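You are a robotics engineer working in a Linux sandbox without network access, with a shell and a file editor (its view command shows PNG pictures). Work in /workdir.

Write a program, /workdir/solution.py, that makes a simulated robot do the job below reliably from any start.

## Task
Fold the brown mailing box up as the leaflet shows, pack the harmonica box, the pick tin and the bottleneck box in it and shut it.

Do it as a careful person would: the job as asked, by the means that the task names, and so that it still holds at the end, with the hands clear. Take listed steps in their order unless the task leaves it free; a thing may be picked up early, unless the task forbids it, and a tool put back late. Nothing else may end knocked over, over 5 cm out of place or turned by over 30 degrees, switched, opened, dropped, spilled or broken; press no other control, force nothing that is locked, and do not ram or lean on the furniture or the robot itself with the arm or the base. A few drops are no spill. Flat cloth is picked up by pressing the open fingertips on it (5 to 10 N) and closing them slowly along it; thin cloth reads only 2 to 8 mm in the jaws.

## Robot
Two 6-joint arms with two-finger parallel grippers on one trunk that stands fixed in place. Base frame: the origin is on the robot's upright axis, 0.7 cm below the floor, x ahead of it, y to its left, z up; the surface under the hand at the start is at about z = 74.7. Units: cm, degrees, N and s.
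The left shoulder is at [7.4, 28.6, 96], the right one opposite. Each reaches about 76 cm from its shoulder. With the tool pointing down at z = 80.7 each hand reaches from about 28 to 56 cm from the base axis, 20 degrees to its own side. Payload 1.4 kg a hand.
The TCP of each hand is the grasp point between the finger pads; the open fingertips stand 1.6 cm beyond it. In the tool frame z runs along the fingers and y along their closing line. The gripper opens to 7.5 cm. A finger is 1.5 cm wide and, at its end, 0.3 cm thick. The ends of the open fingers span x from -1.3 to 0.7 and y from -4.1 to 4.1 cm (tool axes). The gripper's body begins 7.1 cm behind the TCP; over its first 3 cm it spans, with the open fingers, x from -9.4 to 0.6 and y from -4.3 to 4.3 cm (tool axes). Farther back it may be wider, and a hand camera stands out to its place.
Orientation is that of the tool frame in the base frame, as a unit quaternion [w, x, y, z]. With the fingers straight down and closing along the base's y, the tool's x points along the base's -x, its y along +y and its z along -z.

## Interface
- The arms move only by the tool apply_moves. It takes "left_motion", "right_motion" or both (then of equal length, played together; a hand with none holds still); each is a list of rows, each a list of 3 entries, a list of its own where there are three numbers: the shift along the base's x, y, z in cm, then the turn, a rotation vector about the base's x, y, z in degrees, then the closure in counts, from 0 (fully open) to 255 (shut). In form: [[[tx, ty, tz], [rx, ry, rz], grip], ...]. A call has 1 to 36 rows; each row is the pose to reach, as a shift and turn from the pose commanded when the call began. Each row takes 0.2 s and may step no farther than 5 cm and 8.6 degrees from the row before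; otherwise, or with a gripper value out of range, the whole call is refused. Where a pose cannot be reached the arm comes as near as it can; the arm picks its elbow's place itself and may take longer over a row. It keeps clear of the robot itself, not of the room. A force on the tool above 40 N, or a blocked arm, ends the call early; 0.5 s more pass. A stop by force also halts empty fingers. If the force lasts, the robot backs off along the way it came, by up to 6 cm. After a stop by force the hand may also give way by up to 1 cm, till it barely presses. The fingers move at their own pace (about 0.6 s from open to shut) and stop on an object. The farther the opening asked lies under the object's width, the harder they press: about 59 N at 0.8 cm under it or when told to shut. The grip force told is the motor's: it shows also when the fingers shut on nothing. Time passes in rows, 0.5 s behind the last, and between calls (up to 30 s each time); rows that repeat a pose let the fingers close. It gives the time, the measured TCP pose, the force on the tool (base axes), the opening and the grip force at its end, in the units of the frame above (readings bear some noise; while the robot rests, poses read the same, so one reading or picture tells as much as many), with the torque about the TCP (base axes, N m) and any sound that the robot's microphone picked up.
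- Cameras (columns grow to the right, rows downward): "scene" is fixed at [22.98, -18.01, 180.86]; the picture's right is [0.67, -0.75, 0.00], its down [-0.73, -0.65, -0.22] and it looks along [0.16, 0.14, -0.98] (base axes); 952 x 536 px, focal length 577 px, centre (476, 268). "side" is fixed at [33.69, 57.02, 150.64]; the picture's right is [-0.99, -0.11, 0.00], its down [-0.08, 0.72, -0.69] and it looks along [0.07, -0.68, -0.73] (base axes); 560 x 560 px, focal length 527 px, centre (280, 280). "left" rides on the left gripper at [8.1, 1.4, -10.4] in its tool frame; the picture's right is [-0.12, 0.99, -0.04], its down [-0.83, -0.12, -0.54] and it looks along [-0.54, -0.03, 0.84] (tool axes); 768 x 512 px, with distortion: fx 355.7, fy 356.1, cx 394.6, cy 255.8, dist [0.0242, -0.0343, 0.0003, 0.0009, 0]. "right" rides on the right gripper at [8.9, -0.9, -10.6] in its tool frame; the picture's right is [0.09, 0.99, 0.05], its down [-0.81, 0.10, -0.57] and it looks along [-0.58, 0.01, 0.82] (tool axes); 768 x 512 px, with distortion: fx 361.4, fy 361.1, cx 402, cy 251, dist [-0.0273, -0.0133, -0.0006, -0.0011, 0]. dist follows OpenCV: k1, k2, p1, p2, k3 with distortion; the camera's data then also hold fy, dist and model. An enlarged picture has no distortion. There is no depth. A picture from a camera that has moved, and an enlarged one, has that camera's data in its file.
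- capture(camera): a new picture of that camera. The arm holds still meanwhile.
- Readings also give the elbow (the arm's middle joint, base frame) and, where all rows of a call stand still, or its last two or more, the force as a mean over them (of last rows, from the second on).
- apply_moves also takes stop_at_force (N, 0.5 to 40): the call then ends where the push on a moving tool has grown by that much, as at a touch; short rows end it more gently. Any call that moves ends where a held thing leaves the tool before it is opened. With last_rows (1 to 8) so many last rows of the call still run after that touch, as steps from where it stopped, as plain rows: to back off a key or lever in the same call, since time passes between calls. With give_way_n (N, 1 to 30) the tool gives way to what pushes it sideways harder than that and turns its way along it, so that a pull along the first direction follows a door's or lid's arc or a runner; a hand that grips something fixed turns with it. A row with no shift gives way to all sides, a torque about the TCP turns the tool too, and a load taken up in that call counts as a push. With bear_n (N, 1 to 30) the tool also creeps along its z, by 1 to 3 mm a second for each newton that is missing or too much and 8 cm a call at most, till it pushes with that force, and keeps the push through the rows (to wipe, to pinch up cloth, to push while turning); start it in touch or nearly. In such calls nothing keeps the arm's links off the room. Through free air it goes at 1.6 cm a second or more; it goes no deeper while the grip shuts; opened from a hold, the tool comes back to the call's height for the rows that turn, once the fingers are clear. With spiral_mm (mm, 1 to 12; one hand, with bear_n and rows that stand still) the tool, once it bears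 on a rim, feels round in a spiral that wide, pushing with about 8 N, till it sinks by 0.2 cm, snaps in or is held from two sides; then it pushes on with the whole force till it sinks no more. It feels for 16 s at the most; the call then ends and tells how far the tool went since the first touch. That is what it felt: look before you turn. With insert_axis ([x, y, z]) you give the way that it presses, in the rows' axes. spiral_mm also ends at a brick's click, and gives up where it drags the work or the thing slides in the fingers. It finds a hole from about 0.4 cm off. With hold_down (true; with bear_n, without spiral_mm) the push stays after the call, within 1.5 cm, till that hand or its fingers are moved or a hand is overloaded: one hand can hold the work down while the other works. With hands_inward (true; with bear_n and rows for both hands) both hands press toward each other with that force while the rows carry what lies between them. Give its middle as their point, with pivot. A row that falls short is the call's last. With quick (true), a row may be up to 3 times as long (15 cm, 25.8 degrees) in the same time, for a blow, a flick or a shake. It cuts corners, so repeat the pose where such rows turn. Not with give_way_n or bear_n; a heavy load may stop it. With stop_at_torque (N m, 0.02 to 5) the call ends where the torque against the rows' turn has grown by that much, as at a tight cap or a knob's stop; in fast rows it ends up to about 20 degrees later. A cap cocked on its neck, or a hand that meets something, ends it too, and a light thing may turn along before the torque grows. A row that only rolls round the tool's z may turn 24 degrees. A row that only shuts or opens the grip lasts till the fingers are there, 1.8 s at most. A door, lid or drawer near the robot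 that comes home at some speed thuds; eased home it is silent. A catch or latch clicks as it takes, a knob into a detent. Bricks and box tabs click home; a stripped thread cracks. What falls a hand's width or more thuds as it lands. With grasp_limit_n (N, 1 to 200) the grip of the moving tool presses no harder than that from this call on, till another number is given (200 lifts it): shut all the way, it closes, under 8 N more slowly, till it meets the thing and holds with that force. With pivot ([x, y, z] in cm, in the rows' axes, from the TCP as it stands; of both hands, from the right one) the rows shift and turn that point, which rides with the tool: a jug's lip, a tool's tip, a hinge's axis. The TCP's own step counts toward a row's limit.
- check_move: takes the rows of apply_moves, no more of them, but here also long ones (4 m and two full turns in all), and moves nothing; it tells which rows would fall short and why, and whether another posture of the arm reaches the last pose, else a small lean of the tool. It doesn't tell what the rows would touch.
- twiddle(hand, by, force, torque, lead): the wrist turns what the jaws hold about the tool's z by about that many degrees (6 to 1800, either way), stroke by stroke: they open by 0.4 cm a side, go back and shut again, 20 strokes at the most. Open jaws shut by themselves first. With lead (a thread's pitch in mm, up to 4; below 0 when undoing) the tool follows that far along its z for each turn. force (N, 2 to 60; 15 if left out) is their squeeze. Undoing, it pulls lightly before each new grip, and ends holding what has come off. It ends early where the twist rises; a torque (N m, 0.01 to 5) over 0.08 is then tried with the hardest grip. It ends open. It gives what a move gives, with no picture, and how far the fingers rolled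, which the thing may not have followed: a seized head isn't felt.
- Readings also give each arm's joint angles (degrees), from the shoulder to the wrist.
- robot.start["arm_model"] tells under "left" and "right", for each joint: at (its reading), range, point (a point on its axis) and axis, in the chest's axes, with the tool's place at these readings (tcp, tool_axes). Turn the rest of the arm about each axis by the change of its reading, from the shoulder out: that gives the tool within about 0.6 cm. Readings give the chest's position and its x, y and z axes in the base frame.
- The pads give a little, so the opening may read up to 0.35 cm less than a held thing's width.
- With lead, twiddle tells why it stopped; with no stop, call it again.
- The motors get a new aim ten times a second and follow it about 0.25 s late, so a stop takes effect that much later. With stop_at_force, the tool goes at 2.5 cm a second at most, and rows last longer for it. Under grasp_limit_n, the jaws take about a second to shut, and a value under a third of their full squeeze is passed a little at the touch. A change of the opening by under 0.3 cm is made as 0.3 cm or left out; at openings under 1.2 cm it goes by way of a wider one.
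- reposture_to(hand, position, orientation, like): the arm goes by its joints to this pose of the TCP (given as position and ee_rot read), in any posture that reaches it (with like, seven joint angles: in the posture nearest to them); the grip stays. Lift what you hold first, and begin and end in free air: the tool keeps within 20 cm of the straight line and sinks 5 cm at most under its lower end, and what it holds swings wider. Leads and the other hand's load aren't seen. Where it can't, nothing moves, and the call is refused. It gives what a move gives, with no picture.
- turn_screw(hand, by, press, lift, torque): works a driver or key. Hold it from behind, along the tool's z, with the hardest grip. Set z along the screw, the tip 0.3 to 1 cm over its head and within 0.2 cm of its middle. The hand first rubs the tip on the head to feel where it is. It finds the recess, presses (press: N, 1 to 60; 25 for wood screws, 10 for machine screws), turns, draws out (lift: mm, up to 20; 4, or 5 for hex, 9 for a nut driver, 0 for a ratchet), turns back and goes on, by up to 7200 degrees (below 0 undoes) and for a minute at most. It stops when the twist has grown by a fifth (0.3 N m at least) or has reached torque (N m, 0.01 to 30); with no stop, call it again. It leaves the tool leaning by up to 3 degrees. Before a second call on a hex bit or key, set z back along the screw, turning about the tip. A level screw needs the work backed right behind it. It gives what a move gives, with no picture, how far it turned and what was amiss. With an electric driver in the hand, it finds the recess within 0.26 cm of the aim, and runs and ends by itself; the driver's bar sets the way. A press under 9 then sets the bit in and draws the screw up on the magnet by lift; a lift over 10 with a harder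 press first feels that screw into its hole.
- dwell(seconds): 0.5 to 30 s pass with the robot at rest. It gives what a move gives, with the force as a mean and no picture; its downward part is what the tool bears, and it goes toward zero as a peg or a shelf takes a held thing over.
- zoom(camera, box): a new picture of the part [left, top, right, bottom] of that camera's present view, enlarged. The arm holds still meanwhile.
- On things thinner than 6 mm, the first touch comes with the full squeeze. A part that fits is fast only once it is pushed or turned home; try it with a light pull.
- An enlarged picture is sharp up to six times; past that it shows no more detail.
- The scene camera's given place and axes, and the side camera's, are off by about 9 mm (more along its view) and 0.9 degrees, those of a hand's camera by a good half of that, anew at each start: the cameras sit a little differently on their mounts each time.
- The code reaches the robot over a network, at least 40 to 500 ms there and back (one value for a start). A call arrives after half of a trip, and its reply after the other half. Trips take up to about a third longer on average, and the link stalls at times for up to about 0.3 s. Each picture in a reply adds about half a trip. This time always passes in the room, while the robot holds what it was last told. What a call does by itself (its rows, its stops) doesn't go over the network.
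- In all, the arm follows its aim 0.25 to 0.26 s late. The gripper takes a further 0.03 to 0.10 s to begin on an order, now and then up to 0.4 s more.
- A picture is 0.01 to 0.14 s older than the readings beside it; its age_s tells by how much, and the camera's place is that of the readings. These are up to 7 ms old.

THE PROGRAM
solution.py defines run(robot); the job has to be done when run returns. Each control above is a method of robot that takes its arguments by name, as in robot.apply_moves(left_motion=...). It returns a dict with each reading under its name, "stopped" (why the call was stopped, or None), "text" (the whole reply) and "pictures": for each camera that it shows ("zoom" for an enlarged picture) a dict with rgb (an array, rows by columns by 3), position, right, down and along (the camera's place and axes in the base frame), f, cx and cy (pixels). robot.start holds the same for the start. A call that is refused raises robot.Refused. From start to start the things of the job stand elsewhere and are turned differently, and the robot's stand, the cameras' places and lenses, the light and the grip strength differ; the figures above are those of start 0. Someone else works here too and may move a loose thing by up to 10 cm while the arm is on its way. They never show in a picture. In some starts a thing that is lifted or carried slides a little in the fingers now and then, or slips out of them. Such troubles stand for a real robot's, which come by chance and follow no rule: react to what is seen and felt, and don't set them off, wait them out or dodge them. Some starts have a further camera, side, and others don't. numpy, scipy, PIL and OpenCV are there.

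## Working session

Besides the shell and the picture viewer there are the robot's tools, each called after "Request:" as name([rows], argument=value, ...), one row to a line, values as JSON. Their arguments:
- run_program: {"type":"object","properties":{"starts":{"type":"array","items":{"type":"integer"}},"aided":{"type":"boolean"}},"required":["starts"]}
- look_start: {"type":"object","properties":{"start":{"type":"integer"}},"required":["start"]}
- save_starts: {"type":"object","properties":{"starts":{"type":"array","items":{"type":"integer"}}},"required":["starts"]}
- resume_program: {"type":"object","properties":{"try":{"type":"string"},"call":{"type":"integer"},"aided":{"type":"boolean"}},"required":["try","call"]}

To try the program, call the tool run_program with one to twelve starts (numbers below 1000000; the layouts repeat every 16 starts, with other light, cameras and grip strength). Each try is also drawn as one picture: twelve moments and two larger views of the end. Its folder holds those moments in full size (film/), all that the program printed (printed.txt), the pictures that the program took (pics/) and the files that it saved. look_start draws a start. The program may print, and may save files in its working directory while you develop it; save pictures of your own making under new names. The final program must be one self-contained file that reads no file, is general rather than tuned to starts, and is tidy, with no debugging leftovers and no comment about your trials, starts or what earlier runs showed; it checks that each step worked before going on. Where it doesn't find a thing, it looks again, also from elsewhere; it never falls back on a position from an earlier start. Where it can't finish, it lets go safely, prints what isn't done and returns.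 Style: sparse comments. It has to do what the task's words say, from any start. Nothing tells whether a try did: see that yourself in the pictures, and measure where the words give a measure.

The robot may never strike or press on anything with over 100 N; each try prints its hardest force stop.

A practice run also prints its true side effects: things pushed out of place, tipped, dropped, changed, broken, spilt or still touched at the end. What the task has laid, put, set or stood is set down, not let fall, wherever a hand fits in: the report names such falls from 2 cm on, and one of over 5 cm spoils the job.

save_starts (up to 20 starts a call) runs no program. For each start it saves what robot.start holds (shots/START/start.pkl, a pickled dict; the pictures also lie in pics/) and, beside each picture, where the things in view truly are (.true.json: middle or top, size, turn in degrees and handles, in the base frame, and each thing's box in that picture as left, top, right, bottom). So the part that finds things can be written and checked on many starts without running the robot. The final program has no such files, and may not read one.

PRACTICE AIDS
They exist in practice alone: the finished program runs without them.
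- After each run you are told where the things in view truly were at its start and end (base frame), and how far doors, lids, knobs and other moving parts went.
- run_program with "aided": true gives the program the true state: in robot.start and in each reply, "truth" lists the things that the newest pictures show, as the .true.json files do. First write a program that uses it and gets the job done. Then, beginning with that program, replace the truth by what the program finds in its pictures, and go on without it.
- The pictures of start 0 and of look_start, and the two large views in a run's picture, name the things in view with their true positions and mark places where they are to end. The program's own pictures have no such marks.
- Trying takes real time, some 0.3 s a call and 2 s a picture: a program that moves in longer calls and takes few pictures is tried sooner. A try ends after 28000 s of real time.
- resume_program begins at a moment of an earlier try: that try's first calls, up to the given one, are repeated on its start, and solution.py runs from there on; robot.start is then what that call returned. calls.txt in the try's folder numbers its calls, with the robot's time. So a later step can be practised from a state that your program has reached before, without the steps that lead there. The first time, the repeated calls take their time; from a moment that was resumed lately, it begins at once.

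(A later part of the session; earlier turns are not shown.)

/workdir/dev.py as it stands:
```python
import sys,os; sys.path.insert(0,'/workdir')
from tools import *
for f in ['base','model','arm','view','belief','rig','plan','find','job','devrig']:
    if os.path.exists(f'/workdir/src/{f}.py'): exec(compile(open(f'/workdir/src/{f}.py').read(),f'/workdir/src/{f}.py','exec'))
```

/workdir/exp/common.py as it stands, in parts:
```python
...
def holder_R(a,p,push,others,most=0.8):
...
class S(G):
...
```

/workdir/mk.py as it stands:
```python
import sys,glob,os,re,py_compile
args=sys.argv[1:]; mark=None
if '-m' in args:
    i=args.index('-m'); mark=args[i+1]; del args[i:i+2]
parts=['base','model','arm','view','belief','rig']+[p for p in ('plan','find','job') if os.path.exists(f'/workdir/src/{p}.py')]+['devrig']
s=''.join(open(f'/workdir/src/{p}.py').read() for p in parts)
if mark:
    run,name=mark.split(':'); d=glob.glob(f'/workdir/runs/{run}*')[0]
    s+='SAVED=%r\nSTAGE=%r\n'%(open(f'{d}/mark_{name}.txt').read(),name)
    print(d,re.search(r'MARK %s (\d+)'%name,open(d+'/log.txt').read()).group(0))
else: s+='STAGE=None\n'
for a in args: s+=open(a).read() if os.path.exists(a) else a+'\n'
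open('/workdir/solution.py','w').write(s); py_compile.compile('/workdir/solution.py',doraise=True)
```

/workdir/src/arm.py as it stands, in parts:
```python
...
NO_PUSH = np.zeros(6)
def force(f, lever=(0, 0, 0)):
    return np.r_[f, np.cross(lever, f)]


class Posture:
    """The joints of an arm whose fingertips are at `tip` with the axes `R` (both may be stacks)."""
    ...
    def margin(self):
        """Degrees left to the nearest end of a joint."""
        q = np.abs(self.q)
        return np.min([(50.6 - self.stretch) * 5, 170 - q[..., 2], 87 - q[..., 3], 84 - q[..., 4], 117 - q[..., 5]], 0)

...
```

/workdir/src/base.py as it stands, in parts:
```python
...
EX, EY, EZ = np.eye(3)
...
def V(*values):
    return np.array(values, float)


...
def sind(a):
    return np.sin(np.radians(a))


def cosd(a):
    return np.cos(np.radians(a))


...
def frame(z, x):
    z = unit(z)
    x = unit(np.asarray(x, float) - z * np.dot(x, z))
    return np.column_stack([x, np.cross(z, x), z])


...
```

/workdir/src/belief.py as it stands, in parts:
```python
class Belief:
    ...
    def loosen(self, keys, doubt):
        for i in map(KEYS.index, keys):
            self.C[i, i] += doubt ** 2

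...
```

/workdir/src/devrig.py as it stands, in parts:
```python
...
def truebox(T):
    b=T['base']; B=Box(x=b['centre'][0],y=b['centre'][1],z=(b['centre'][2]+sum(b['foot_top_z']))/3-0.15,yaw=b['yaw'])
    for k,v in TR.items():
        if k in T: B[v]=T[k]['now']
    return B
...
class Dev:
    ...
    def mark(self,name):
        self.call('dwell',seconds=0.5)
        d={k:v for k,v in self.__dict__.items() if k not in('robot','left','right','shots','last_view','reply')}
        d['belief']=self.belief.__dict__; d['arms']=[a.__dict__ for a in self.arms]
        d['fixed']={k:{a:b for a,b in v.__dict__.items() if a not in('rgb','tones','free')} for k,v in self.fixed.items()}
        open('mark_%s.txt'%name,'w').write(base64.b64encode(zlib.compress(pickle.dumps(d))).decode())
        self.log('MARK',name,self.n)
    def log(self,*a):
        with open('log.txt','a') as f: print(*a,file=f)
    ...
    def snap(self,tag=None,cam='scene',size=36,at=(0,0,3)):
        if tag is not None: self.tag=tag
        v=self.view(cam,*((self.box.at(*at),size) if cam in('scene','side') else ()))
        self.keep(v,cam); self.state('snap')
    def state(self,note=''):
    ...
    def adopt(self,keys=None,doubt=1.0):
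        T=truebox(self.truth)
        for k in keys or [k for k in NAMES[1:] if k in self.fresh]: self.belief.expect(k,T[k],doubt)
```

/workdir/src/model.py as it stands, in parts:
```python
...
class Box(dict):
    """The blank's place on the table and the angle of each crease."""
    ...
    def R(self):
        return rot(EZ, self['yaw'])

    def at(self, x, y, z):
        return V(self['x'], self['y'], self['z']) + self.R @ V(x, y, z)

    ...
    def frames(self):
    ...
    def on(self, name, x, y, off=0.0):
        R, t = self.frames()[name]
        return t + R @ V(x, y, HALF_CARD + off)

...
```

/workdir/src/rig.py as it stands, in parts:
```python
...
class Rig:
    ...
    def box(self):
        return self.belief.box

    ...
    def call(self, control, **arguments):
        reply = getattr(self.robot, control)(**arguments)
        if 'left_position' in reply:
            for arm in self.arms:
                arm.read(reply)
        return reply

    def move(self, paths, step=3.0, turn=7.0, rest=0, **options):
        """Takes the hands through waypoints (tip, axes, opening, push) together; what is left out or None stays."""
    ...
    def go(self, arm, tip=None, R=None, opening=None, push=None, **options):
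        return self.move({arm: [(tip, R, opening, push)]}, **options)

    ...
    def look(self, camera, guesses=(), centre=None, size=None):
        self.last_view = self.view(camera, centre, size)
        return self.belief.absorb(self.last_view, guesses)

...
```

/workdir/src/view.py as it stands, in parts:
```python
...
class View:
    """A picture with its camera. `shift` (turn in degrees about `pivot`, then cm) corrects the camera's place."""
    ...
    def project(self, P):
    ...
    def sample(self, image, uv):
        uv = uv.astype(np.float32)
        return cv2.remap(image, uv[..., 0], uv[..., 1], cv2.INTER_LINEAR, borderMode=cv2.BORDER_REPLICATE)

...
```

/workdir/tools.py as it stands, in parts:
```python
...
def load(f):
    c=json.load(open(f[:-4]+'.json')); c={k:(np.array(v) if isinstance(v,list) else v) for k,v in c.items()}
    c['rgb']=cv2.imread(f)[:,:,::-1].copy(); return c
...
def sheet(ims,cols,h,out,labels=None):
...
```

View /workdir/start0/pics/000_side.png

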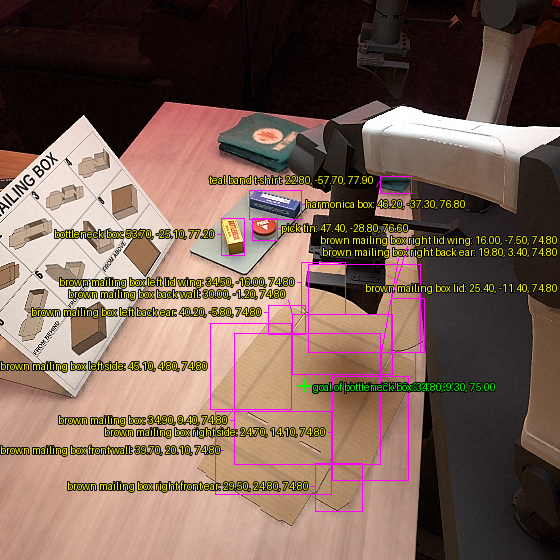

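View /workdir/start0/pics/000_scene.png

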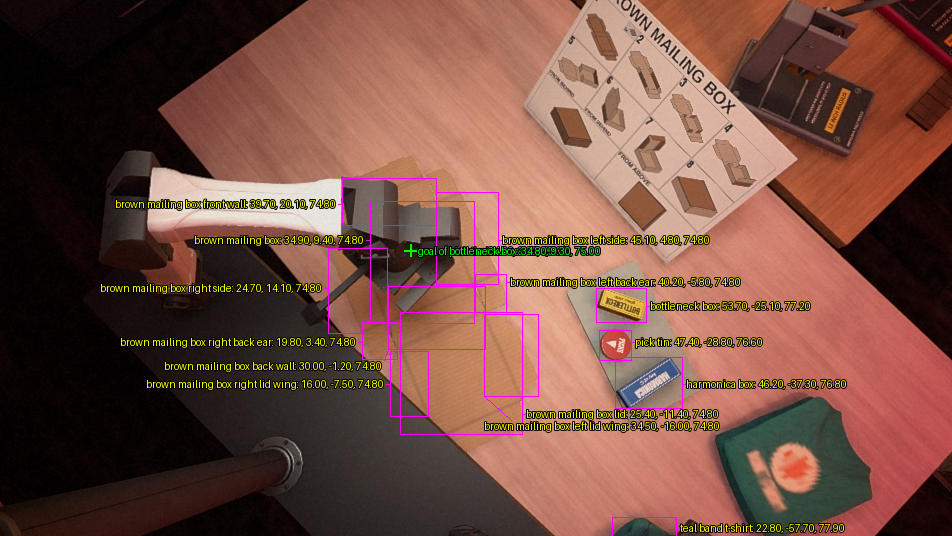

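```bash
cd /workdir && cat > exp/e8.py <<'E'
def run(robot):
    g=S(robot); A,H=g.arms
    P=lambda *a:g.box.at(*a); O=lambda z,x: g.box.R@frame(z,x); F=lambda *a: g.box.R@V(*a)
    OR=lambda t: O(V(sind(t),0,-cosd(t)),V(0,1,0))
    out=lambda t: F(cosd(t),0,sind(t))
    y=0; w=7.0
    g.go(A,P(14.3,y,3)-out(-4)*w/2,OR(-4),w); g.adopt(['side+'],2); g.belief.loosen(['x','y','yaw'],0.5); g.look(A.name)
    g.go(A,P(14.3,y,0)-out(-4)*w/2,push=force(F(0,0,-3)),rest=1); g.state('down')
    g.move({A:[(P(13.6,y,0)-out(-4)*w/2,),(P(13.6,y,0)-out(-4)*2.5,None,5)]},rest=1); g.state('in')
    g.go(A,opening=0,grasp_limit_n=25,rest=2); g.state('squeeze')
    for a in (20,30,45,60,90):
        ww=0.85/np.tan(np.radians(a))+0.3/sind(a)
        g.go(A,P(8.65+5.1*cosd(a)-ww/2,y,5.1*sind(a)-0.7),OR(0),push=NO_PUSH,step=1,rest=1); g.state('climb %d'%a)
    g.snap('climbed',cam='side')
    g.go(A,opening=6,rest=3); g.state('open')
    g.adopt(['x','y','yaw','side+'],0.5); g.look(A.name)
    grip=lambda a,r=2: (P(8.65+r*cosd(a),y,0.15+r*sind(a)),OR(a-90))
    g.go(A,*grip(80),rest=1); g.state('deep')
    for a,hold in ((90,0),(90,10),(100,0),(110,0),(110,0),(120,0),(130,0),(140,0)):
        g.go(A,opening=0,grasp_limit_n=30,rest=2)
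        g.move({A:[grip(k) for k in range(80,a+1,10)]},rest=2); g.state('fold %d'%a)
        if hold: g.call('dwell',seconds=hold); g.state('held')
        g.log('   M',np.array(g.reply[A.name+'_moment'])@g.box.R)
        g.go(A,*grip(a-25)); g.go(A,opening=5,rest=2); g.state('free'); g.log('   M',np.array(g.reply[A.name+'_moment'])@g.box.R)
        g.call('dwell',seconds=4); g.state('free4')
        if a==120: g.snap('120',cam='side'); g.mark('one')
    g.call('dwell',seconds=25); g.state('rel25')
    g.snap('end',cam='side')
E
sed -i 's/for k in range(80,a+1,10)/for k in range(max(80,a-30),a+1,10)/' exp/e8.py
python3 mk.py -m 022:lifted exp/common.py exp/e8.py
```

```text
/workdir/runs/022_start14 MARK lifted 41
```

Request:
resume_program(try="022_start14", call=41, aided=true)

```text
start 14: the program ran to its end; ended at 170 s after 49 calls; force stops 0; side effects: the hand isn't clear of wj box; picture: runs/025_start14/film.png
truly, at the start (base frame, cm): brown mailing box middle [41.0, 12.0, 74.0], turned 137.0 degrees; harmonica box middle [60.7, -0.9, 76.1], turned 42.0 degrees; brown mailing box inside top [40.9, 11.9, 74.2], turned 137.0 degrees; pick tin middle [64.0, -6.7, 75.9], turned -154.0 degrees; bottleneck box middle [70.3, -10.8, 76.3], turned -91.0 degrees; brown mailing box right side middle [32.9, 19.7, 74.0], turned to 0.0 degrees (shut 90.0, open 0.0); brown mailing box right front ear middle [41.0, 28.3, 74.0], turned to -0.0 degrees (shut 90.0, open 0.0); brown mailing box right back ear middle [24.9, 11.3, 74.0], turned to 0.0 degrees (shut 90.0, open 0.0); brown mailing box front wall middle [49.1, 20.6, 74.0], turned to -0.0 degrees (shut 90.0, open 0.0); brown mailing box back wall middle [33.0, 3.5, 74.0], turned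 to -0.0 degrees (shut 90.0, open 0.0); brown mailing box wall top middle [51.1, 22.7, 74.0], turned to -0.0 degrees (shut 90.0, open 0.0); brown mailing box inner wall middle [53.0, 24.7, 74.0], turned to 0.0 degrees (shut 90.0, open 0.0); brown mailing box left side middle [49.2, 4.3, 74.0], turned to -0.0 degrees (shut 90.0, open 0.0); teal band t-shirt middle [43.1, -50.0, 77.0], its own corners (two of the hem, then the upper outer ends) [[35.3, -51.2, 74.0], [42.4, -49.7, 74.0], [49.0, -59.3, 74.0], [37.0, -42.8, 74.0]], the middle of its top edge [51.7, -51.4, 74.4], 20% lying open; brown mailing box left front ear middle [57.2, 12.9, 74.0], turned to -0.0 degrees (shut 90.0, open 0.0); brown mailing box left back ear middle [41.1, -4.1, 74.0], turned to 0.0 degrees (shut 90.0, open 0.0)
truly, at the end (base frame, cm): brown mailing box middle [42.9, 10.0, 74.0], turned 136.0 degrees; harmonica box middle [60.7, -0.9, 76.1], turned 42.0 degrees; brown mailing box inside top [42.8, 9.8, 74.2], turned 136.0 degrees; pick tin middle [64.0, -6.7, 75.9], turned -154.0 degrees; bottleneck box middle [70.3, -10.8, 76.3], turned -91.0 degrees; brown mailing box right side middle [35.0, 17.8, 74.6], turned to 13.9 degrees (shut 90.0, open 0.0); brown mailing box right back ear middle [26.8, 9.4, 74.6], turned to -0.2 degrees (shut 90.0, open 0.0); brown mailing box back wall middle [34.7, 1.6, 74.0], turned to 0.1 degrees (shut 90.0, open 0.0); brown mailing box right front ear middle [43.2, 26.1, 74.6], turned to -0.2 degrees (shut 90.0, open 0.0); brown mailing box front wall middle [51.1, 18.3, 74.0], turned to 0.0 degrees (shut 90.0, open 0.0); brown mailing box wall top middle [53.2, 20.4, 74.0], turned to 0.1 degrees (shut 90.0, open 0.0); brown mailing box left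 side middle [51.0, 2.1, 74.1], turned to 1.3 degrees (shut 90.0, open 0.0); brown mailing box inner wall middle [55.1, 22.4, 74.0], turned to 0.1 degrees (shut 90.0, open 0.0); brown mailing box left back ear middle [42.8, -6.2, 74.1], turned to 0.0 degrees (shut 90.0, open 0.0); brown mailing box left front ear middle [59.2, 10.5, 74.1], turned to 0.1 degrees (shut 90.0, open 0.0); brown mailing box right lid wing middle [19.4, 0.5, 74.0], turned to 0.0 degrees (shut 90.0, open 0.0)
truly, parts that move: brown mailing box right side turns from 90 (shut) to 0 (open) degrees: 0 at the start, 0 to 46.3 on the way, 13.9 at the end; brown mailing box right front ear turns from 90 (shut) to 0 (open) degrees: -0 at the start, -0.2 to -0 on the way, -0.2 at the end; brown mailing box right back ear turns from 90 (shut) to 0 (open) degrees: 0 at the start, -0.2 to 0 on the way, -0.2 at the end; brown mailing box front wall turns from 90 (shut) to 0 (open) degrees: -0 at the start, -0 to 0.1 on the way, 0 at the end; brown mailing box back wall turns from 90 (shut) to 0 (open) degrees: -0 at the start, -0 to 0.3 on the way, 0.1 at the end; brown mailing box wall top turns from 90 (shut) to 0 (open) degrees: -0 at the start, -0 to 0.1 on the way, 0.1 at the end; brown mailing box inner wall turns from 90 (shut) to 0 (open) degrees: 0 at the start, 0 to 0.1 on the way, 0.1 at the end; brown mailing box left side turns from 90 (shut) to 0 (open) degrees: -0 at the start, -0 to 2.1 on the way, 1.3 at the end
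```

```bash
cd /workdir && ./lg && python3 tools.py -c 3 -H 380
```

```text
runs/025_start14
[43] 24 18 l sup 0.77: box 41.5 11.5 136 (+0.0 +0.3 +0.0 -0) S+=10 | L[11.6 0.3 3.1] F[-1 -1 -1] w7.2
[44] 24 18 down: box 41.5 11.5 136 (+0.0 +0.3 +0.0 -0) S+=10 | L[11.2 0.1 0.1] F[1 -2 6] w6.9
[45] 24 18 in: box 41.5 11.6 136 (+0.0 +0.2 +0.0 -0) S+=10 | L[11.5 0.1 0.0] F[-4 -3 1] w5.4
[46] 24 18 squeeze: box 41.7 11.4 136 (-0.2 +0.4 +0.0 -0) S+=18 | L[11.9 0.1 0.7] F[3 -0 8] w2.7
[47] 24 18 climb 20: box 41.7 11.3 136 (-0.2 +0.5 +0.0 -0) S+=28 | L[11.9 0.1 1.5] F[-1 -2 1] w1.9
[48] 24 18 climb 30: box 41.8 11.2 135 (-0.3 +0.6 +0.0 +1) S+=34 | L[11.7 -0.0 2.0] F[-4 -3 -2] w1.5
[49] 24 18 climb 45: box 42.0 11.1 135 TILT2 (-0.5 +0.7 -0.3 +1) S-=2 S+=37 | L[11.5 -0.0 2.9] F[0 0 -0] w1.3
[50] 24 18 climb 60: box 42.6 10.5 135 TILT4 (-1.1 +1.3 -0.6 +1) S-=2 S+=38 | L[10.5 -0.0 3.7] F[2 -0 -0] w1.2
[51] 24 18 climb 90: box 43.4 9.3 135 TILT4 (-1.9 +2.5 -0.8 +1) S-=2 S+=46 | L[8.7 0.3 4.5] F[5 2 1] w0.9
[52] climbed snap: box 43.4 9.3 135 TILT4 (-1.9 +2.5 -0.8 +1) S-=2 S+=46 | L[8.7 0.3 4.5] F[5 2 1] w0.9
[53] climbed open: box 43.2 9.3 135 (-1.7 +2.5 +0.0 +1) S-=1 S+=19 | L[8.6 0.3 4.4] F[1 -0 0] w6.0
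[54] climbed l sup 0.61: box 43.2 9.3 135 (-0.2 +0.0 +0.0 +0) S-=1 S+=19 | L[11.3 -0.2 4.4] F[1 -0 0] w6.0
[55] climbed deep: box 43.2 9.3 135 (-0.2 +0.0 +0.0 +0) S-=1 S+=19 | L[9.1 0.0 2.2] F[-0 -1 1] w6.0
[57] climbed fold 90: box 43.2 9.3 135 (-0.2 +0.0 +0.0 +0) S-=1 S+=19 | L[8.7 0.1 2.4] F[3 1 1] w0.0
   M [-0.04  0.03 -0.04]
[59] climbed free: box 43.0 9.8 136 (+0.0 -0.5 +0.0 -1) S-=1 S+=14 | L[9.4 -0.0 2.0] F[-1 -1 -0] w5.0
   M [0.03 0.01 0.  ]
[60] climbed free4: box 43.0 9.8 136 (+0.0 -0.5 +0.0 -1) S-=1 S+=14 | L[9.4 -0.0 2.0] F[-1 -1 -0] w5.0
[62] climbed fold 90: box 43.0 9.8 136 (+0.0 -0.5 +0.0 -1) S-=1 S+=14 | L[8.7 0.1 2.4] F[3 1 1] w0.0
[63] climbed held: box 43.0 9.8 136 (+0.0 -0.5 +0.0 -1) S-=1 S+=14 | L[8.7 0.1 2.4] F[1 0 0] w0.0
   M [0.01 0.02 0.01]
[65] climbed free: box 42.9 10.0 136 (+0.1 -0.7 +0.0 -1) S-=1 S+=13 | L[9.6 0.0 2.0] F[-1 -0 -0] w5.0
   M [-0.05  0.01  0.02]
[66] climbed free4: box 42.9 10.0 136 (+0.1 -0.7 +0.0 -1) S-=1 S+=13 | L[9.6 0.0 2.0] F[-0 0 -0] w5.0
[68] climbed fold 100: box 42.9 10.0 136 (+0.1 -0.7 +0.0 -1) S-=1 S+=14 | L[8.4 0.0 2.2] F[3 1 0] w0.0
   M [ 0.03  0.01 -0.02]
[70] climbed free: box 42.9 10.0 136 (+0.1 -0.7 +0.0 -1) S-=1 S+=14 | L[9.2 0.1 1.9] F[-1 -0 -1] w5.0
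   M [-0.04 -0.01  0.01]
[71] climbed free4: box 42.9 10.0 136 (+0.1 -0.7 +0.0 -1) S-=1 S+=14 | L[9.2 0.1 1.9] F[-1 -0 -1] w5.0
[73] climbed fold 110: box 42.9 10.0 136 (+0.1 -0.7 +0.0 -1) S-=1 S+=14 | L[8.0 0.1 2.2] F[5 2 1] w0.0
   M [ 0.02  0.04 -0.03]
[75] climbed free: box 42.9 10.0 136 (+0.1 -0.7 +0.0 -1) S-=1 S+=14 | L[8.9 0.2 2.0] F[-1 -0 -1] w5.0
   M [ 0.01 -0.01  0.  ]
[76] climbed free4: box 42.9 10.0 136 (+0.1 -0.7 +0.0 -1) S-=1 S+=14 | L[8.9 0.2 2.0] F[-1 -0 -1] w5.0
[78] climbed fold 110: box 42.9 10.0 136 (+0.1 -0.7 +0.0 -1) S-=1 S+=14 | L[8.0 -0.0 2.1] F[3 1 0] w0.0
   M [0.02 0.01 0.02]
[80] climbed free: box 42.9 10.0 136 (+0.1 -0.7 +0.0 -1) S-=1 S+=14 | L[8.9 0.2 2.0] F[-2 -0 -1] w5.0
   M [-0.01 -0.05  0.  ]
[81] climbed free4: box 42.9 10.0 136 (+0.1 -0.7 +0.0 -1) S-=1 S+=14 | L[8.9 0.2 2.0] F[-1 -0 -0] w5.0
[83] climbed fold 120: box 42.9 10.0 136 (+0.1 -0.7 +0.0 -1) S-=1 S+=14 | L[7.6 0.0 2.1] F[5 1 1] w0.0
   M [ 0.04  0.05 -0.03]
[85] climbed free: box 42.9 10.0 136 (+0.1 -0.7 +0.0 -1) S-=1 S+=14 | L[8.6 0.2 1.9] F[-2 -1 -1] w5.0
   M [-0.01 -0.02 -0.02]
[86] climbed free4: box 42.9 10.0 136 (+0.1 -0.7 +0.0 -1) S-=1 S+=14 | L[8.6 0.2 1.9] F[-1 -0 -0] w5.0
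[87] 120 snap: box 42.9 10.0 136 (+0.1 -0.7 +0.0 -1) S-=1 S+=14 | L[8.6 0.2 1.9] F[-1 -0 -0] w5.0
MARK one 88
   !! [90] None ['left hand out of reach, approached as far as the arm can: row 7 (row 7: joint 4 at its end (1 is at the shoulder); short by 0.4 cm and 6.0 degrees)']
/workdir/runs/025_start14 4
```

```bash
cd /workdir && cat > exp/e8.py <<'E'
def run(robot):
    g=S(robot); A,H=g.arms
    P=lambda *a:g.box.at(*a); O=lambda z,x: g.box.R@frame(z,x); F=lambda *a: g.box.R@V(*a)
    OR=lambda t: O(V(sind(t),0,-cosd(t)),V(0,1,0))
    out=lambda t: F(cosd(t),0,sind(t))
    y=0; w=7.0
    for it in range(4):
        a0=truebox(g.truth)['side+']
        if a0>50: break
        g.adopt(['x','y','yaw','side+'],0.5); ex=8.65+5.1*cosd(a0); t=-4 if a0<15 else 0; z=0 if a0<15 else 0.3
        g.go(A,P(ex+0.7,y,4)-out(t)*w/2,OR(t),w); g.look(A.name)
        g.go(A,P(ex+0.7,y,z)-out(t)*w/2,push=force(F(0,0,-3)),rest=1)
        g.move({A:[(P(ex,y,z)-out(t)*w/2,),(P(ex,y,z)-out(t)*2.5,None,5)]},rest=1); g.state('in')
        g.go(A,opening=0,grasp_limit_n=55,rest=2); g.state('squeeze')
        e=5.1*sind(a0)-z-0.2
        for a in (35,50,70,90):
            if a<a0+10: continue
            ww=e/np.tan(np.radians(a))+0.3/sind(a)
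            g.go(A,P(8.65+5.1*cosd(a)-ww/2,y,5.1*sind(a)-e),OR(0),push=NO_PUSH,step=1,rest=1); g.state('climb %d'%a)
        g.go(A,opening=6,rest=3); g.state('open')
    else: return
    g.adopt(['x','y','yaw','side+'],0.5); g.look(A.name)
    grip=lambda a,r=2: (P(8.65+r*cosd(a),y,0.15+r*sind(a)),OR(a-90))
    g.go(A,*grip(80),rest=1); g.state('deep')
    for a,hold in ((90,0),(90,10),(100,0),(110,0),(110,0),(122,0),(122,10)):
        g.go(A,opening=0,grasp_limit_n=30,rest=2)
        g.move({A:[grip(k) for k in range(max(80,a-30),a+1,10)]},rest=2); g.state('fold %d'%a)
        if hold: g.call('dwell',seconds=hold); g.state('held')
        g.log('   M',np.array(g.reply[A.name+'_moment'])@g.box.R)
        g.go(A,*grip(a-25)); g.go(A,opening=5,rest=2); g.state('free')
        g.call('dwell',seconds=4); g.state('free4')
    g.call('dwell',seconds=25); g.state('rel25'); g.mark('one')
    g.snap('end',cam='side')
E
python3 mk.py -m 022:lifted exp/common.py exp/e8.py
```

```text
/workdir/runs/022_start14 MARK lifted 41
```

Request:
resume_program(try="022_start14", call=41, aided=true)

```text
start 14: the program ran to its end; ended at 230 s after 68 calls; force stops 0; side effects: the hand isn't clear of wj box; picture: runs/026_start14/film.png
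truly, at the start (base frame, cm): brown mailing box middle [41.0, 12.0, 74.0], turned 137.0 degrees; harmonica box middle [60.7, -0.9, 76.1], turned 42.0 degrees; brown mailing box inside top [40.9, 11.9, 74.2], turned 137.0 degrees; pick tin middle [64.0, -6.7, 75.9], turned -154.0 degrees; bottleneck box middle [70.3, -10.8, 76.3], turned -91.0 degrees; brown mailing box right side middle [32.9, 19.7, 74.0], turned to 0.0 degrees (shut 90.0, open 0.0); brown mailing box right front ear middle [41.0, 28.3, 74.0], turned to -0.0 degrees (shut 90.0, open 0.0); brown mailing box right back ear middle [24.9, 11.3, 74.0], turned to 0.0 degrees (shut 90.0, open 0.0); brown mailing box front wall middle [49.1, 20.6, 74.0], turned to -0.0 degrees (shut 90.0, open 0.0); brown mailing box back wall middle [33.0, 3.5, 74.0], turned to -0.0 degrees (shut 90.0, open 0.0); brown mailing box wall top middle [51.1, 22.7, 74.0], turned to -0.0 degrees (shut 90.0, open 0.0); brown mailing box inner wall middle [53.0, 24.7, 74.0], turned to 0.0 degrees (shut 90.0, open 0.0); brown mailing box left side middle [49.2, 4.3, 74.0], turned to -0.0 degrees (shut 90.0, open 0.0); teal band t-shirt middle [43.1, -50.0, 77.0], its own corners (two of the hem, then the upper outer ends) [[35.3, -51.2, 74.0], [42.4, -49.7, 74.0], [49.0, -59.3, 74.0], [37.0, -42.8, 74.0]], the middle of its top edge [51.7, -51.4, 74.4], 20% lying open; brown mailing box left front ear middle [57.2, 12.9, 74.0], turned to -0.0 degrees (shut 90.0, open 0.0); brown mailing box left back ear middle [41.1, -4.1, 74.0], turned to 0.0 degrees (shut 90.0, open 0.0)
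truly, at the end (base frame, cm): brown mailing box middle [43.8, 9.4, 74.0], turned 131.0 degrees; harmonica box middle [60.8, -1.3, 76.1], turned 43.0 degrees; brown mailing box inside top [43.7, 9.3, 74.2], turned 131.0 degrees; pick tin middle [64.2, -7.0, 75.9], turned -154.0 degrees; bottleneck box middle [70.7, -10.9, 76.3], turned -90.0 degrees; brown mailing box right side middle [37.6, 16.6, 76.4], turned to 70.6 degrees (shut 90.0, open 0.0); brown mailing box right back ear middle [28.8, 8.9, 76.4], turned to -0.0 degrees (shut 90.0, open 0.0); brown mailing box right front ear middle [46.4, 24.3, 76.4], turned to -0.1 degrees (shut 90.0, open 0.0); brown mailing box back wall middle [35.0, 1.7, 74.0], turned to -0.0 degrees (shut 90.0, open 0.0); brown mailing box front wall middle [52.7, 17.2, 74.0], turned to 0.0 degrees (shut 90.0, open 0.0); brown mailing box wall top middle [54.8, 19.1, 74.0], turned to -0.0 degrees (shut 90.0, open 0.0); brown mailing box left side middle [51.2, 1.0, 74.1], turned to 0.8 degrees (shut 90.0, open 0.0); brown mailing box inner wall middle [57.0, 20.9, 74.0], turned to -0.0 degrees (shut 90.0, open 0.0); brown mailing box left back ear middle [42.4, -6.7, 74.1], turned to 0.2 degrees (shut 90.0, open 0.0); brown mailing box right lid wing middle [19.6, 1.8, 74.0], turned to 0.0 degrees (shut 90.0, open 0.0); brown mailing box left front ear middle [60.1, 8.7, 74.1], turned to 0.3 degrees (shut 90.0, open 0.0)
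truly, parts that move: brown mailing box right side turns from 90 (shut) to 0 (open) degrees: 0 at the start, 0 to 119.8 on the way, 70.6 at the end; brown mailing box right front ear turns from 90 (shut) to 0 (open) degrees: -0 at the start, -0.1 to -0 on the way, -0.1 at the end; brown mailing box right back ear turns from 90 (shut) to 0 (open) degrees: 0 at the start, 0 to 0 on the way, -0 at the end; brown mailing box front wall turns from 90 (shut) to 0 (open) degrees: -0 at the start, -0 to 0.4 on the way, 0 at the end; brown mailing box back wall turns from 90 (shut) to 0 (open) degrees: -0 at the start, -0.9 to 0.3 on the way, -0 at the end; brown mailing box wall top turns from 90 (shut) to 0 (open) degrees: -0 at the start, -0.1 to -0 on the way, -0 at the end; brown mailing box inner wall turns from 90 (shut) to 0 (open) degrees: 0 at the start, 0 to 0 on the way, -0 at the end; brown mailing box left side turns from 90 (shut) to 0 (open) degrees: -0 at the start, -0 to 1 on the way, 0.8 at the end
```

```bash
cd /workdir && ./lg | sed 's/box [^)]*)//' && python3 tools.py -c 3 -H 380
```

```text
runs/026_start14
[43] 24 18 l sup 0.76:  S+=10 | L[10.8 0.2 4.2] F[-5 -2 -2] w7.2
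[45] 24 18 in:  S+=10 | L[11.5 0.2 0.0] F[2 2 3] w5.1
[46] 24 18 squeeze:  S+=34 | L[10.1 0.1 1.7] F[3 1 14] w1.4
[47] 24 18 climb 35:  S+=78 | L[8.5 -0.3 3.8] F[-2 0 6] w0.2
[48] 24 18 climb 50:  S+=83 | L[9.5 0.0 4.0] F[0 1 3] w0.2
[49] 24 18 climb 70:  S+=86 | L[9.5 0.1 4.4] F[0 0 0] w0.2
[50] 24 18 climb 90:  S-=1 S+=86 | L[8.2 0.3 4.7] F[3 1 -0] w0.2
[51] 24 18 open:  S-=1 S+=46 | L[8.4 0.1 4.6] F[-0 -0 -0] w6.0
[53] 24 18 l sup 0.61:  S-=1 S+=46 | L[9.1 0.1 4.1] F[1 -0 0] w7.0
[55] 24 18 in:  S-=1 S+=47 | L[9.5 -0.0 0.2] F[-2 -1 2] w5.0
[56] 24 18 squeeze:  S-=1 S+=88 | L[8.8 -0.2 0.4] F[-1 0 2] w0.2
[57] 24 18 climb 70:  S-=1 S+=86 B=-1 | L[9.1 -0.1 1.5] F[0 1 -2] w0.2
[58] 24 18 climb 90:  S-=1 S+=84 B=-1 | L[8.3 -0.1 2.2] F[2 1 0] w0.2
[59] 24 18 open:  S-=1 S+=48 | L[8.6 0.1 2.1] F[1 -0 0] w6.0
[61] 24 18 l sup 0.70:  S-=1 S+=48 | L[9.1 0.2 3.8] F[1 0 -2] w7.0
[63] 24 18 in:  S-=1 S+=49 | L[9.4 0.1 0.2] F[-2 -1 3] w5.0
[64] 24 18 squeeze:  S-=1 S+=89 | L[9.1 0.0 0.2] F[-2 -1 2] w0.2
[65] 24 18 climb 70:  S-=1 S+=86 | L[9.2 0.0 1.1] F[-0 -0 -0] w0.2
[66] 24 18 climb 90:  S-=1 S+=84 | L[8.4 -0.2 1.9] F[1 0 2] w0.2
[67] 24 18 open:  S-=1 S+=52 | L[8.6 -0.1 1.7] F[0 -1 -0] w6.0
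[68] 24 18 l sup 0.74:  S-=1 S+=52 | L[8.8 0.2 1.7] F[0 -1 -0] w6.0
[69] 24 18 deep:  S-=1 S+=50 | L[9.0 0.0 1.9] F[-5 -3 -1] w6.0
[71] 24 18 fold 90:  S-=1 S+=88 | L[8.6 0.0 2.3] F[4 1 0] w0.2
   M [-0.02  0.18 -0.09]
[73] 24 18 free:  S-=1 S+=50 | L[9.7 0.1 1.8] F[-1 -0 -1] w5.0
[74] 24 18 free4:  S-=1 S+=50 | L[9.7 0.1 1.8] F[-0 -0 -1] w5.0
[76] 24 18 fold 90:  S-=1 S+=88 | L[8.6 0.1 2.3] F[4 2 1] w0.2
[77] 24 18 held:  S+=88 | L[8.6 0.1 2.3] F[2 1 1] w0.2
   M [ 0.01  0.14 -0.04]
[79] 24 18 free:  S+=50 | L[9.5 0.1 1.9] F[-1 -0 -1] w5.0
[80] 24 18 free4:  S+=50 | L[9.5 0.1 1.9] F[-1 -0 -1] w5.0
[82] 24 18 fold 100:  S-=1 S+=98 | L[8.2 0.0 2.4] F[4 2 1] w0.2
   M [ 0.04  0.13 -0.03]
[84] 24 18 free:  S+=53 | L[9.1 0.1 2.1] F[-0 0 0] w5.0
[85] 24 18 free4:  S+=53 | L[9.1 0.1 2.1] F[-0 0 0] w5.0
[87] 24 18 fold 110:  S-=1 S+=108 | L[7.7 -0.1 2.3] F[4 2 1] w0.2
   M [-0.04  0.13 -0.05]
[89] 24 18 free:  S-=1 S+=57 | L[8.8 0.0 2.2] F[-0 0 -0] w5.0
[90] 24 18 free4:  S-=1 S+=57 | L[8.8 0.0 2.2] F[-1 -0 0] w5.0
[92] 24 18 fold 110:  S-=1 S+=108 | L[7.7 0.0 2.2] F[5 2 1] w0.2
   M [-0.01  0.13 -0.06]
[94] 24 18 free:  S-=1 S+=59 | L[8.8 0.2 2.1] F[-2 -1 -0] w5.0
[95] 24 18 free4:  S-=1 S+=59 | L[8.8 0.2 2.1] F[-1 -0 -0] w5.0
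[97] 24 18 fold 122:  S-=1 S+=119 | L[7.2 -0.1 2.2] F[5 2 1] w0.2
   M [-0.01  0.15  0.  ]
[99] 24 18 free:  S-=1 S+=65 | L[8.4 0.1 2.1] F[-2 -1 -1] w5.0
[100] 24 18 free4:  S-=1 S+=65 | L[8.4 0.1 2.1] F[-2 -1 -1] w5.0
[102] 24 18 fold 122:  S-=1 S+=120 | L[7.2 -0.1 2.1] F[6 2 1] w0.2
[103] 24 18 held:  S-=1 S+=120 | L[7.2 -0.1 2.1] F[3 1 1] w0.2
   M [0.03 0.14 0.01]
[105] 24 18 free:  S-=1 S+=71 | L[8.5 0.2 2.1] F[-1 -0 -0] w5.0
[106] 24 18 free4:  S-=1 S+=71 | L[8.5 0.2 2.1] F[-1 -0 -0] w5.0
[107] 24 18 rel25:  S-=1 S+=71 | L[8.5 0.2 2.1] F[-1 -0 -0] w5.0
MARK one 108
[109] end snap:  S-=1 S+=71 | L[8.5 0.2 2.1] F[-1 -0 -0] w5.0
/workdir/runs/026_start14 5
```

```bash
cd /workdir && cat > exp/e9.py <<'E'
def run(robot):
    g=S(robot); A,H=g.arms
    P=lambda *a:g.box.at(*a); O=lambda z,x: g.box.R@frame(z,x); F=lambda *a: g.box.R@V(*a)
    OR=lambda t: O(V(sind(t),0,-cosd(t)),V(0,1,0))
    g.tag=''
    g.go(A,P(10,0,8),OR(0)); g.adopt(['x','y','yaw','side+'],0.5); g.look(A.name)
    hp=force(F(0,0,-12))
    RH=holder_R(H,P(-7,5,0.3),hp,[(P(4,-3,1),OR(-15))])
    g.move({H:[(P(-7,5,10),RH,0),(P(-7,5,1.5),),(P(-7,5,0.3),),(None,None,None,hp)]},rest=1)
    def ear(e,flip,s=75,up=0):
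        b=Box(g.box); b['side+']=s; b['front ear+']=e
        Rm,t=b.frames()['front ear+']
        return b.on('front ear+',11.6+up,-13.0), Rm@frame(-EX,flip*EY)
    flip=max((1,-1),key=lambda f:min(Posture(1,*ear(e,f)).margin() for e in range(0,170,10)))
    g.log(flip,[int(Posture(1,*ear(e,flip)).margin()) for e in range(0,170,10)])
    g.move({A:[(P(11,-8,9),ear(80,flip)[1]),ear(0,flip,71,4)+(3,),ear(0,flip,71)]},rest=1); g.state('ear')
    e0=0
    for e,hold in ((90,0),(120,0),(140,0),(140,10),(160,0),(160,10)):
        if Posture(1,*ear(e,flip)).margin()<1: break
        g.go(A,opening=0,grasp_limit_n=20,rest=2)
        g.move({A:[ear(k,flip) for k in np.linspace(e0,e,int((e-e0)/7)+2)]},rest=2); g.state('fold %d'%e)
        if hold: g.call('dwell',seconds=hold)
        g.log('   M',np.array(g.reply[A.name+'_moment'])@g.box.R)
        e0=0.6*e
        g.move({A:[ear(k,flip) for k in np.linspace(e,e0,7)]}); g.go(A,opening=4,rest=2); g.state('free')
    g.go(A,ear(e0,flip,75,4)[0]); g.snap('ear',cam='side'); g.mark('ear')
    y=0
    arc=lambda a,r=4.0,o=0.4: P(8.65+r*cosd(a)+o*sind(a),y,0.15+r*sind(a)-o*cosd(a))
    g.move({A:[(P(13,y,8),OR(-15),0),(arc(50),)]})
    for a,hold in ((120,0),(135,0),(150,0),(150,10),(165,0),(165,20)):
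        g.move({A:[(arc(k),None,None,force(F(-sind(k),0,cosd(k))*4)) for k in range(75,a+1,15)]},rest=2); g.state('fold %d'%a)
        if hold: g.call('dwell',seconds=hold); g.state('held')
        g.move({A:[(arc(k),None,None,NO_PUSH) for k in range(a,44,-15)]},rest=2); g.state('free')
    g.call('dwell',seconds=25); g.state('rel25')
    g.snap('end',cam='side')
E
python3 mk.py -m 026:one exp/common.py exp/e9.py
```

```text
/workdir/runs/026_start14 MARK one 108
```

Request:
resume_program(try="026_start14", call=108, aided=true)

```text
start 14: the program ran to its end; ended at 428 s after 50 calls; force stops 0; side effects: wj box is still touched; picture: runs/027_start14/film.png
truly, at the start (base frame, cm): brown mailing box middle [41.0, 12.0, 74.0], turned 137.0 degrees; harmonica box middle [60.7, -0.9, 76.1], turned 42.0 degrees; brown mailing box inside top [40.9, 11.9, 74.2], turned 137.0 degrees; pick tin middle [64.0, -6.7, 75.9], turned -154.0 degrees; bottleneck box middle [70.3, -10.8, 76.3], turned -91.0 degrees; brown mailing box right side middle [32.9, 19.7, 74.0], turned to 0.0 degrees (shut 90.0, open 0.0); brown mailing box right front ear middle [41.0, 28.3, 74.0], turned to -0.0 degrees (shut 90.0, open 0.0); brown mailing box right back ear middle [24.9, 11.3, 74.0], turned to 0.0 degrees (shut 90.0, open 0.0); brown mailing box front wall middle [49.1, 20.6, 74.0], turned to -0.0 degrees (shut 90.0, open 0.0); brown mailing box back wall middle [33.0, 3.5, 74.0], turned to -0.0 degrees (shut 90.0, open 0.0); brown mailing box wall top middle [51.1, 22.7, 74.0], turned to -0.0 degrees (shut 90.0, open 0.0); brown mailing box inner wall middle [53.0, 24.7, 74.0], turned to 0.0 degrees (shut 90.0, open 0.0); brown mailing box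 left side middle [49.2, 4.3, 74.0], turned to -0.0 degrees (shut 90.0, open 0.0); teal band t-shirt middle [43.1, -50.0, 77.0], its own corners (two of the hem, then the upper outer ends) [[35.3, -51.2, 74.0], [42.4, -49.7, 74.0], [49.0, -59.3, 74.0], [37.0, -42.8, 74.0]], the middle of its top edge [51.7, -51.4, 74.4], 20% lying open; brown mailing box left front ear middle [57.2, 12.9, 74.0], turned to -0.0 degrees (shut 90.0, open 0.0); brown mailing box left back ear middle [41.1, -4.1, 74.0], turned to 0.0 degrees (shut 90.0, open 0.0)
truly, at the end (base frame, cm): brown mailing box middle [44.2, 9.4, 74.0], turned 130.0 degrees; harmonica box middle [60.9, -1.4, 76.1], turned 43.0 degrees; brown mailing box inside top [44.1, 9.3, 74.2], turned 130.0 degrees; pick tin middle [64.3, -7.1, 75.9], turned -154.0 degrees; bottleneck box middle [70.8, -11.0, 76.3], turned -90.0 degrees; brown mailing box right side middle [38.1, 16.6, 76.4], turned to 70.8 degrees (shut 90.0, open 0.0); brown mailing box left side middle [51.4, 0.8, 74.0], turned to 0.5 degrees (shut 90.0, open 0.0); brown mailing box left back ear middle [42.5, -6.7, 74.1], turned to 0.2 degrees (shut 90.0, open 0.0); brown mailing box back wall middle [35.2, 1.8, 74.0], turned to 0.0 degrees (shut 90.0, open 0.0); brown mailing box right front ear middle [46.4, 20.0, 77.4], turned to 95.1 degrees (shut 90.0, open 0.0); brown mailing box right back ear middle [29.1, 9.1, 76.4], turned to -0.0 degrees (shut 90.0, open 0.0); brown mailing box left lid wing middle [33.0, -13.4, 74.0], turned to 0.5 degrees (shut 90.0, open 0.0); brown mailing box front wall middle [53.2, 16.9, 74.0], turned to 0.0 degrees (shut 90.0, open 0.0); brown mailing box left front ear middle [60.4, 8.4, 74.1], turned to 0.3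 degrees (shut 90.0, open 0.0); brown mailing box lid middle [26.6, -5.4, 74.0], turned to -0.0 degrees (shut 90.0, open 0.0); brown mailing box wall top middle [55.4, 18.8, 74.0], turned to -0.0 degrees (shut 90.0, open 0.0)
truly, parts that move: brown mailing box right side turns from 90 (shut) to 0 (open) degrees: 0 at the start, 0 to 119.8 on the way, 70.8 at the end; brown mailing box right front ear turns from 90 (shut) to 0 (open) degrees: -0 at the start, -0.1 to 159.7 on the way, 95.1 at the end; brown mailing box right back ear turns from 90 (shut) to 0 (open) degrees: 0 at the start, 0 to 0 on the way, -0 at the end; brown mailing box front wall turns from 90 (shut) to 0 (open) degrees: -0 at the start, -0 to 0.4 on the way, 0 at the end; brown mailing box back wall turns from 90 (shut) to 0 (open) degrees: -0 at the start, -0.9 to 0.3 on the way, 0 at the end; brown mailing box wall top turns from 90 (shut) to 0 (open) degrees: -0 at the start, -0.1 to -0 on the way, -0 at the end; brown mailing box inner wall turns from 90 (shut) to 0 (open) degrees: 0 at the start, 0 to 0 on the way, -0 at the end; brown mailing box left side turns from 90 (shut) to 0 (open) degrees: -0 at the start, -0 to 1 on the way, 0.5 at the end
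```

```bash
cd /workdir && ./lg | sed 's/box [^)]*)//' && python3 tools.py -c 3 -H 380
```

```text
runs/027_start14
[110]  l sup 0.66:  S-=1 S+=71 | L[9.9 0.5 7.9] F[-1 -0 -1] w5.0
1 [54, 53, 51, 51, 49, 49, 50, 51, 52, 53, 55, 57, 56, 47, 38, 28, 18]
[112]  ear:  S-=1 S+=71 | L[9.7 -13.1 3.1] F[1 1 0] w3.1 | R[-7.0 5.3 0.2] F[1 -1 13] w0.0
[114]  fold 90:  S-=1 S+=74 FE+=90 | L[5.3 -8.7 4.2] F[-3 -1 1] w0.2 | R[-7.0 5.3 0.2] F[1 0 13] w0.0
   M [-0.07 -0.06  0.14]
[116]  free:  S-=1 S+=71 FE+=45 | L[6.1 -11.3 4.0] F[2 2 -0] w3.9 | R[-7.0 5.3 0.2] F[-0 0 14] w0.0
[118]  fold 120:  S-=1 S+=71 FE+=120 | L[6.1 -6.3 4.0] F[-3 1 1] w0.3 | R[-7.0 5.3 0.2] F[0 1 13] w0.0
   M [-0.22 -0.07  0.24]
[120]  free:  S-=1 S+=71 FE+=62 | L[5.7 -9.9 4.0] F[-0 0 -0] w4.1 | R[-7.0 5.3 0.2] F[-0 1 14] w0.0
[122]  fold 140:  S-=1 S+=70 FE+=139 | L[6.4 -5.3 3.6] F[-3 1 0] w0.3 | R[-6.9 5.2 0.2] F[1 1 13] w0.0
   M [-0.27  0.07  0.24]
[124]  free:  S-=1 S+=71 FE+=73 | L[5.1 -9.3 4.2] F[0 0 -0] w4.1 | R[-6.9 5.2 0.2] F[-0 0 14] w0.0
[126]  fold 140:  S-=1 S+=70 FE+=139 | L[6.6 -5.6 3.6] F[-5 -1 0] w0.3 | R[-6.9 5.2 0.2] F[-0 0 13] w0.0
   M [-0.21  0.01  0.21]
[129]  free:  S-=1 S+=71 FE+=82 | L[5.2 -9.3 4.1] F[1 1 -0] w3.9 | R[-6.9 5.2 0.2] F[0 0 14] w0.0
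[131]  fold 160:  S-=1 S+=74 FE+=160 | L[7.9 -4.8 3.1] F[-3 -0 -0] w0.2 | R[-6.9 5.2 0.2] F[0 0 14] w0.0
   M [-0.33  0.1   0.21]
[133]  free:  S-=1 S+=71 FE+=89 | L[5.3 -8.4 4.0] F[1 1 -1] w3.9 | R[-6.9 5.2 0.2] F[-0 0 13] w0.0
[135]  fold 160:  S-=1 S+=73 FE+=159 | L[7.8 -5.0 3.1] F[-5 -2 -0] w0.2 | R[-6.9 5.2 0.2] F[0 0 14] w0.0
   M [-0.11 -0.01  0.08]
[138]  free:  S-=1 S+=71 FE+=95 | L[5.2 -8.4 4.0] F[-0 -0 -0] w3.9 | R[-6.8 5.2 0.2] F[-0 0 13] w0.0
[140] ear snap:  S-=1 S+=71 FE+=95 | L[6.6 -8.3 7.6] F[-0 0 -2] w3.9 | R[-6.8 5.2 0.2] F[-1 0 13] w0.0
MARK ear 141
[143] ear fold 120:  S-=1 S+=92 FE+=95 | L[8.5 -0.2 3.5] F[9 0 3] w0.0 | R[-7.0 5.2 0.2] F[-0 -0 13] w0.0
[144] ear free:  S-=1 S+=71 FE+=95 | L[11.8 -0.0 2.6] F[-1 0 0] w0.0 | R[-7.0 5.2 0.2] F[-0 0 13] w0.0
[145] ear fold 135:  S-=1 S+=92 FE+=95 | L[8.5 0.1 2.5] F[8 1 2] w0.0 | R[-7.0 5.2 0.2] F[-0 1 13] w0.0
[146] ear free:  S-=1 S+=71 FE+=95 | L[11.7 -0.1 2.7] F[-1 -1 0] w0.0 | R[-7.0 5.2 0.2] F[-0 1 14] w0.0
[147] ear fold 150:  S-=1 S+=92 FE+=95 | L[8.5 0.1 1.9] F[11 0 6] w0.0 | R[-7.0 5.2 0.2] F[0 0 12] w0.0
[148] ear free:  S-=1 S+=71 FE+=95 | L[11.7 -0.1 2.7] F[-3 -1 -1] w0.0 | R[-7.0 5.2 0.2] F[-0 1 15] w0.0
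[149] ear fold 150:  S-=1 S+=92 FE+=95 | L[8.5 0.4 2.0] F[8 -0 6] w0.0 | R[-7.1 5.2 0.2] F[-0 -0 12] w0.0
[150] ear held:  S-=1 S+=92 FE+=95 | L[8.5 0.4 2.0] F[7 -0 5] w0.0 | R[-7.1 5.2 0.2] F[-0 0 13] w0.0
[151] ear free:  S+=71 FE+=95 | L[11.8 0.1 2.5] F[-2 -1 -0] w0.0 | R[-7.1 5.2 0.2] F[0 1 14] w0.0
[152] ear fold 165:  S+=92 FE+=95 | L[8.7 0.4 1.0] F[9 -1 8] w0.0 | R[-7.1 5.2 0.2] F[-0 -2 13] w0.0
[153] ear free:  S+=71 FE+=95 | L[11.7 0.1 2.6] F[-1 -0 0] w0.0 | R[-7.1 5.2 0.2] F[-0 -0 14] w0.0
[154] ear fold 165:  S+=92 FE+=95 | L[8.7 0.3 1.1] F[11 1 8] w0.0 | R[-7.1 5.2 0.2] F[0 -0 13] w0.0
[155] ear held:  S+=92 FE+=95 | L[8.6 0.3 1.1] F[8 -0 6] w0.0 | R[-7.2 5.2 0.2] F[-0 -0 13] w0.0
[156] ear free:  S+=71 FE+=95 | L[11.7 -0.1 2.7] F[-1 -1 0] w0.0 | R[-7.2 5.2 0.2] F[0 -0 14] w0.0
[157] ear rel25:  S+=71 FE+=95 | L[11.7 -0.1 2.7] F[-1 -0 -0] w0.0 | R[-7.2 5.2 0.2] F[0 -0 14] w0.0
[158] end snap:  S+=71 FE+=95 | L[11.7 -0.1 2.7] F[-1 -0 -0] w0.0 | R[-7.2 5.2 0.2] F[0 -0 14] w0.0
/workdir/runs/027_start14 3
```

```bash
cd /workdir && ls tmp shots/0 shots/0/pics && cat > tmp/top.py <<'E'
from dev import *
ims=[];lab=[]
for s in range(16):
    st=pickle.load(open(f'shots/{s}/start.pkl','rb'))
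    T={t['name']:t for f in glob.glob(f'shots/{s}/pics/*.true.json') for t in (lambda j: j if isinstance(j,list) else j['things'])(json.load(open(f)))}
    z=T['brown mailing box']['centre'][2]-0.15
    v=View(st['pictures']['scene'])
    X,Y=np.meshgrid(np.arange(95,0,-0.3),np.arange(70,-70,-0.3),indexing='ij')
    im=v.sample(v.rgb,v.project(np.stack([X,Y,z+0*X],-1)))[:,:,::-1].copy()
    px=lambda x,y:(int((70-y)/0.3),int((95-x)/0.3))
    for sd in (1,-1): cv2.circle(im,px(6,30*sd),int(52/0.3),(0,255,0),1)
    for x in (20,40,60): cv2.line(im,px(x,70),px(x,64),(255,255,255),1); cv2.line(im,px(x,1),px(x,-1),(255,255,255),1)
    ims.append(im); lab.append(str(s))
sheet(ims,4,316,'tmp/v.png',lab)
print([k for k in T if 'mailing' not in k])
E
./py tmp/top.py
```

```text
shots/0:
pics
start.pkl

shots/0/pics:
000_left.json
000_left.png
000_left.true.json
000_right.json
000_right.png
000_right.true.json
000_scene.json
000_scene.png
000_scene.true.json
000_side.json
000_side.png
000_side.true.json

tmp:
a.py
cal.pkl
cal.py
cal2.py
cm.py
geo.py
rect.png
rect.py
rect2.py
sc0.png
sc1.png
sc2.png
sc3.png
tips.py
v.png
z0.png
z1.png
['harmonica box', 'pick tin', 'bottleneck box']
```

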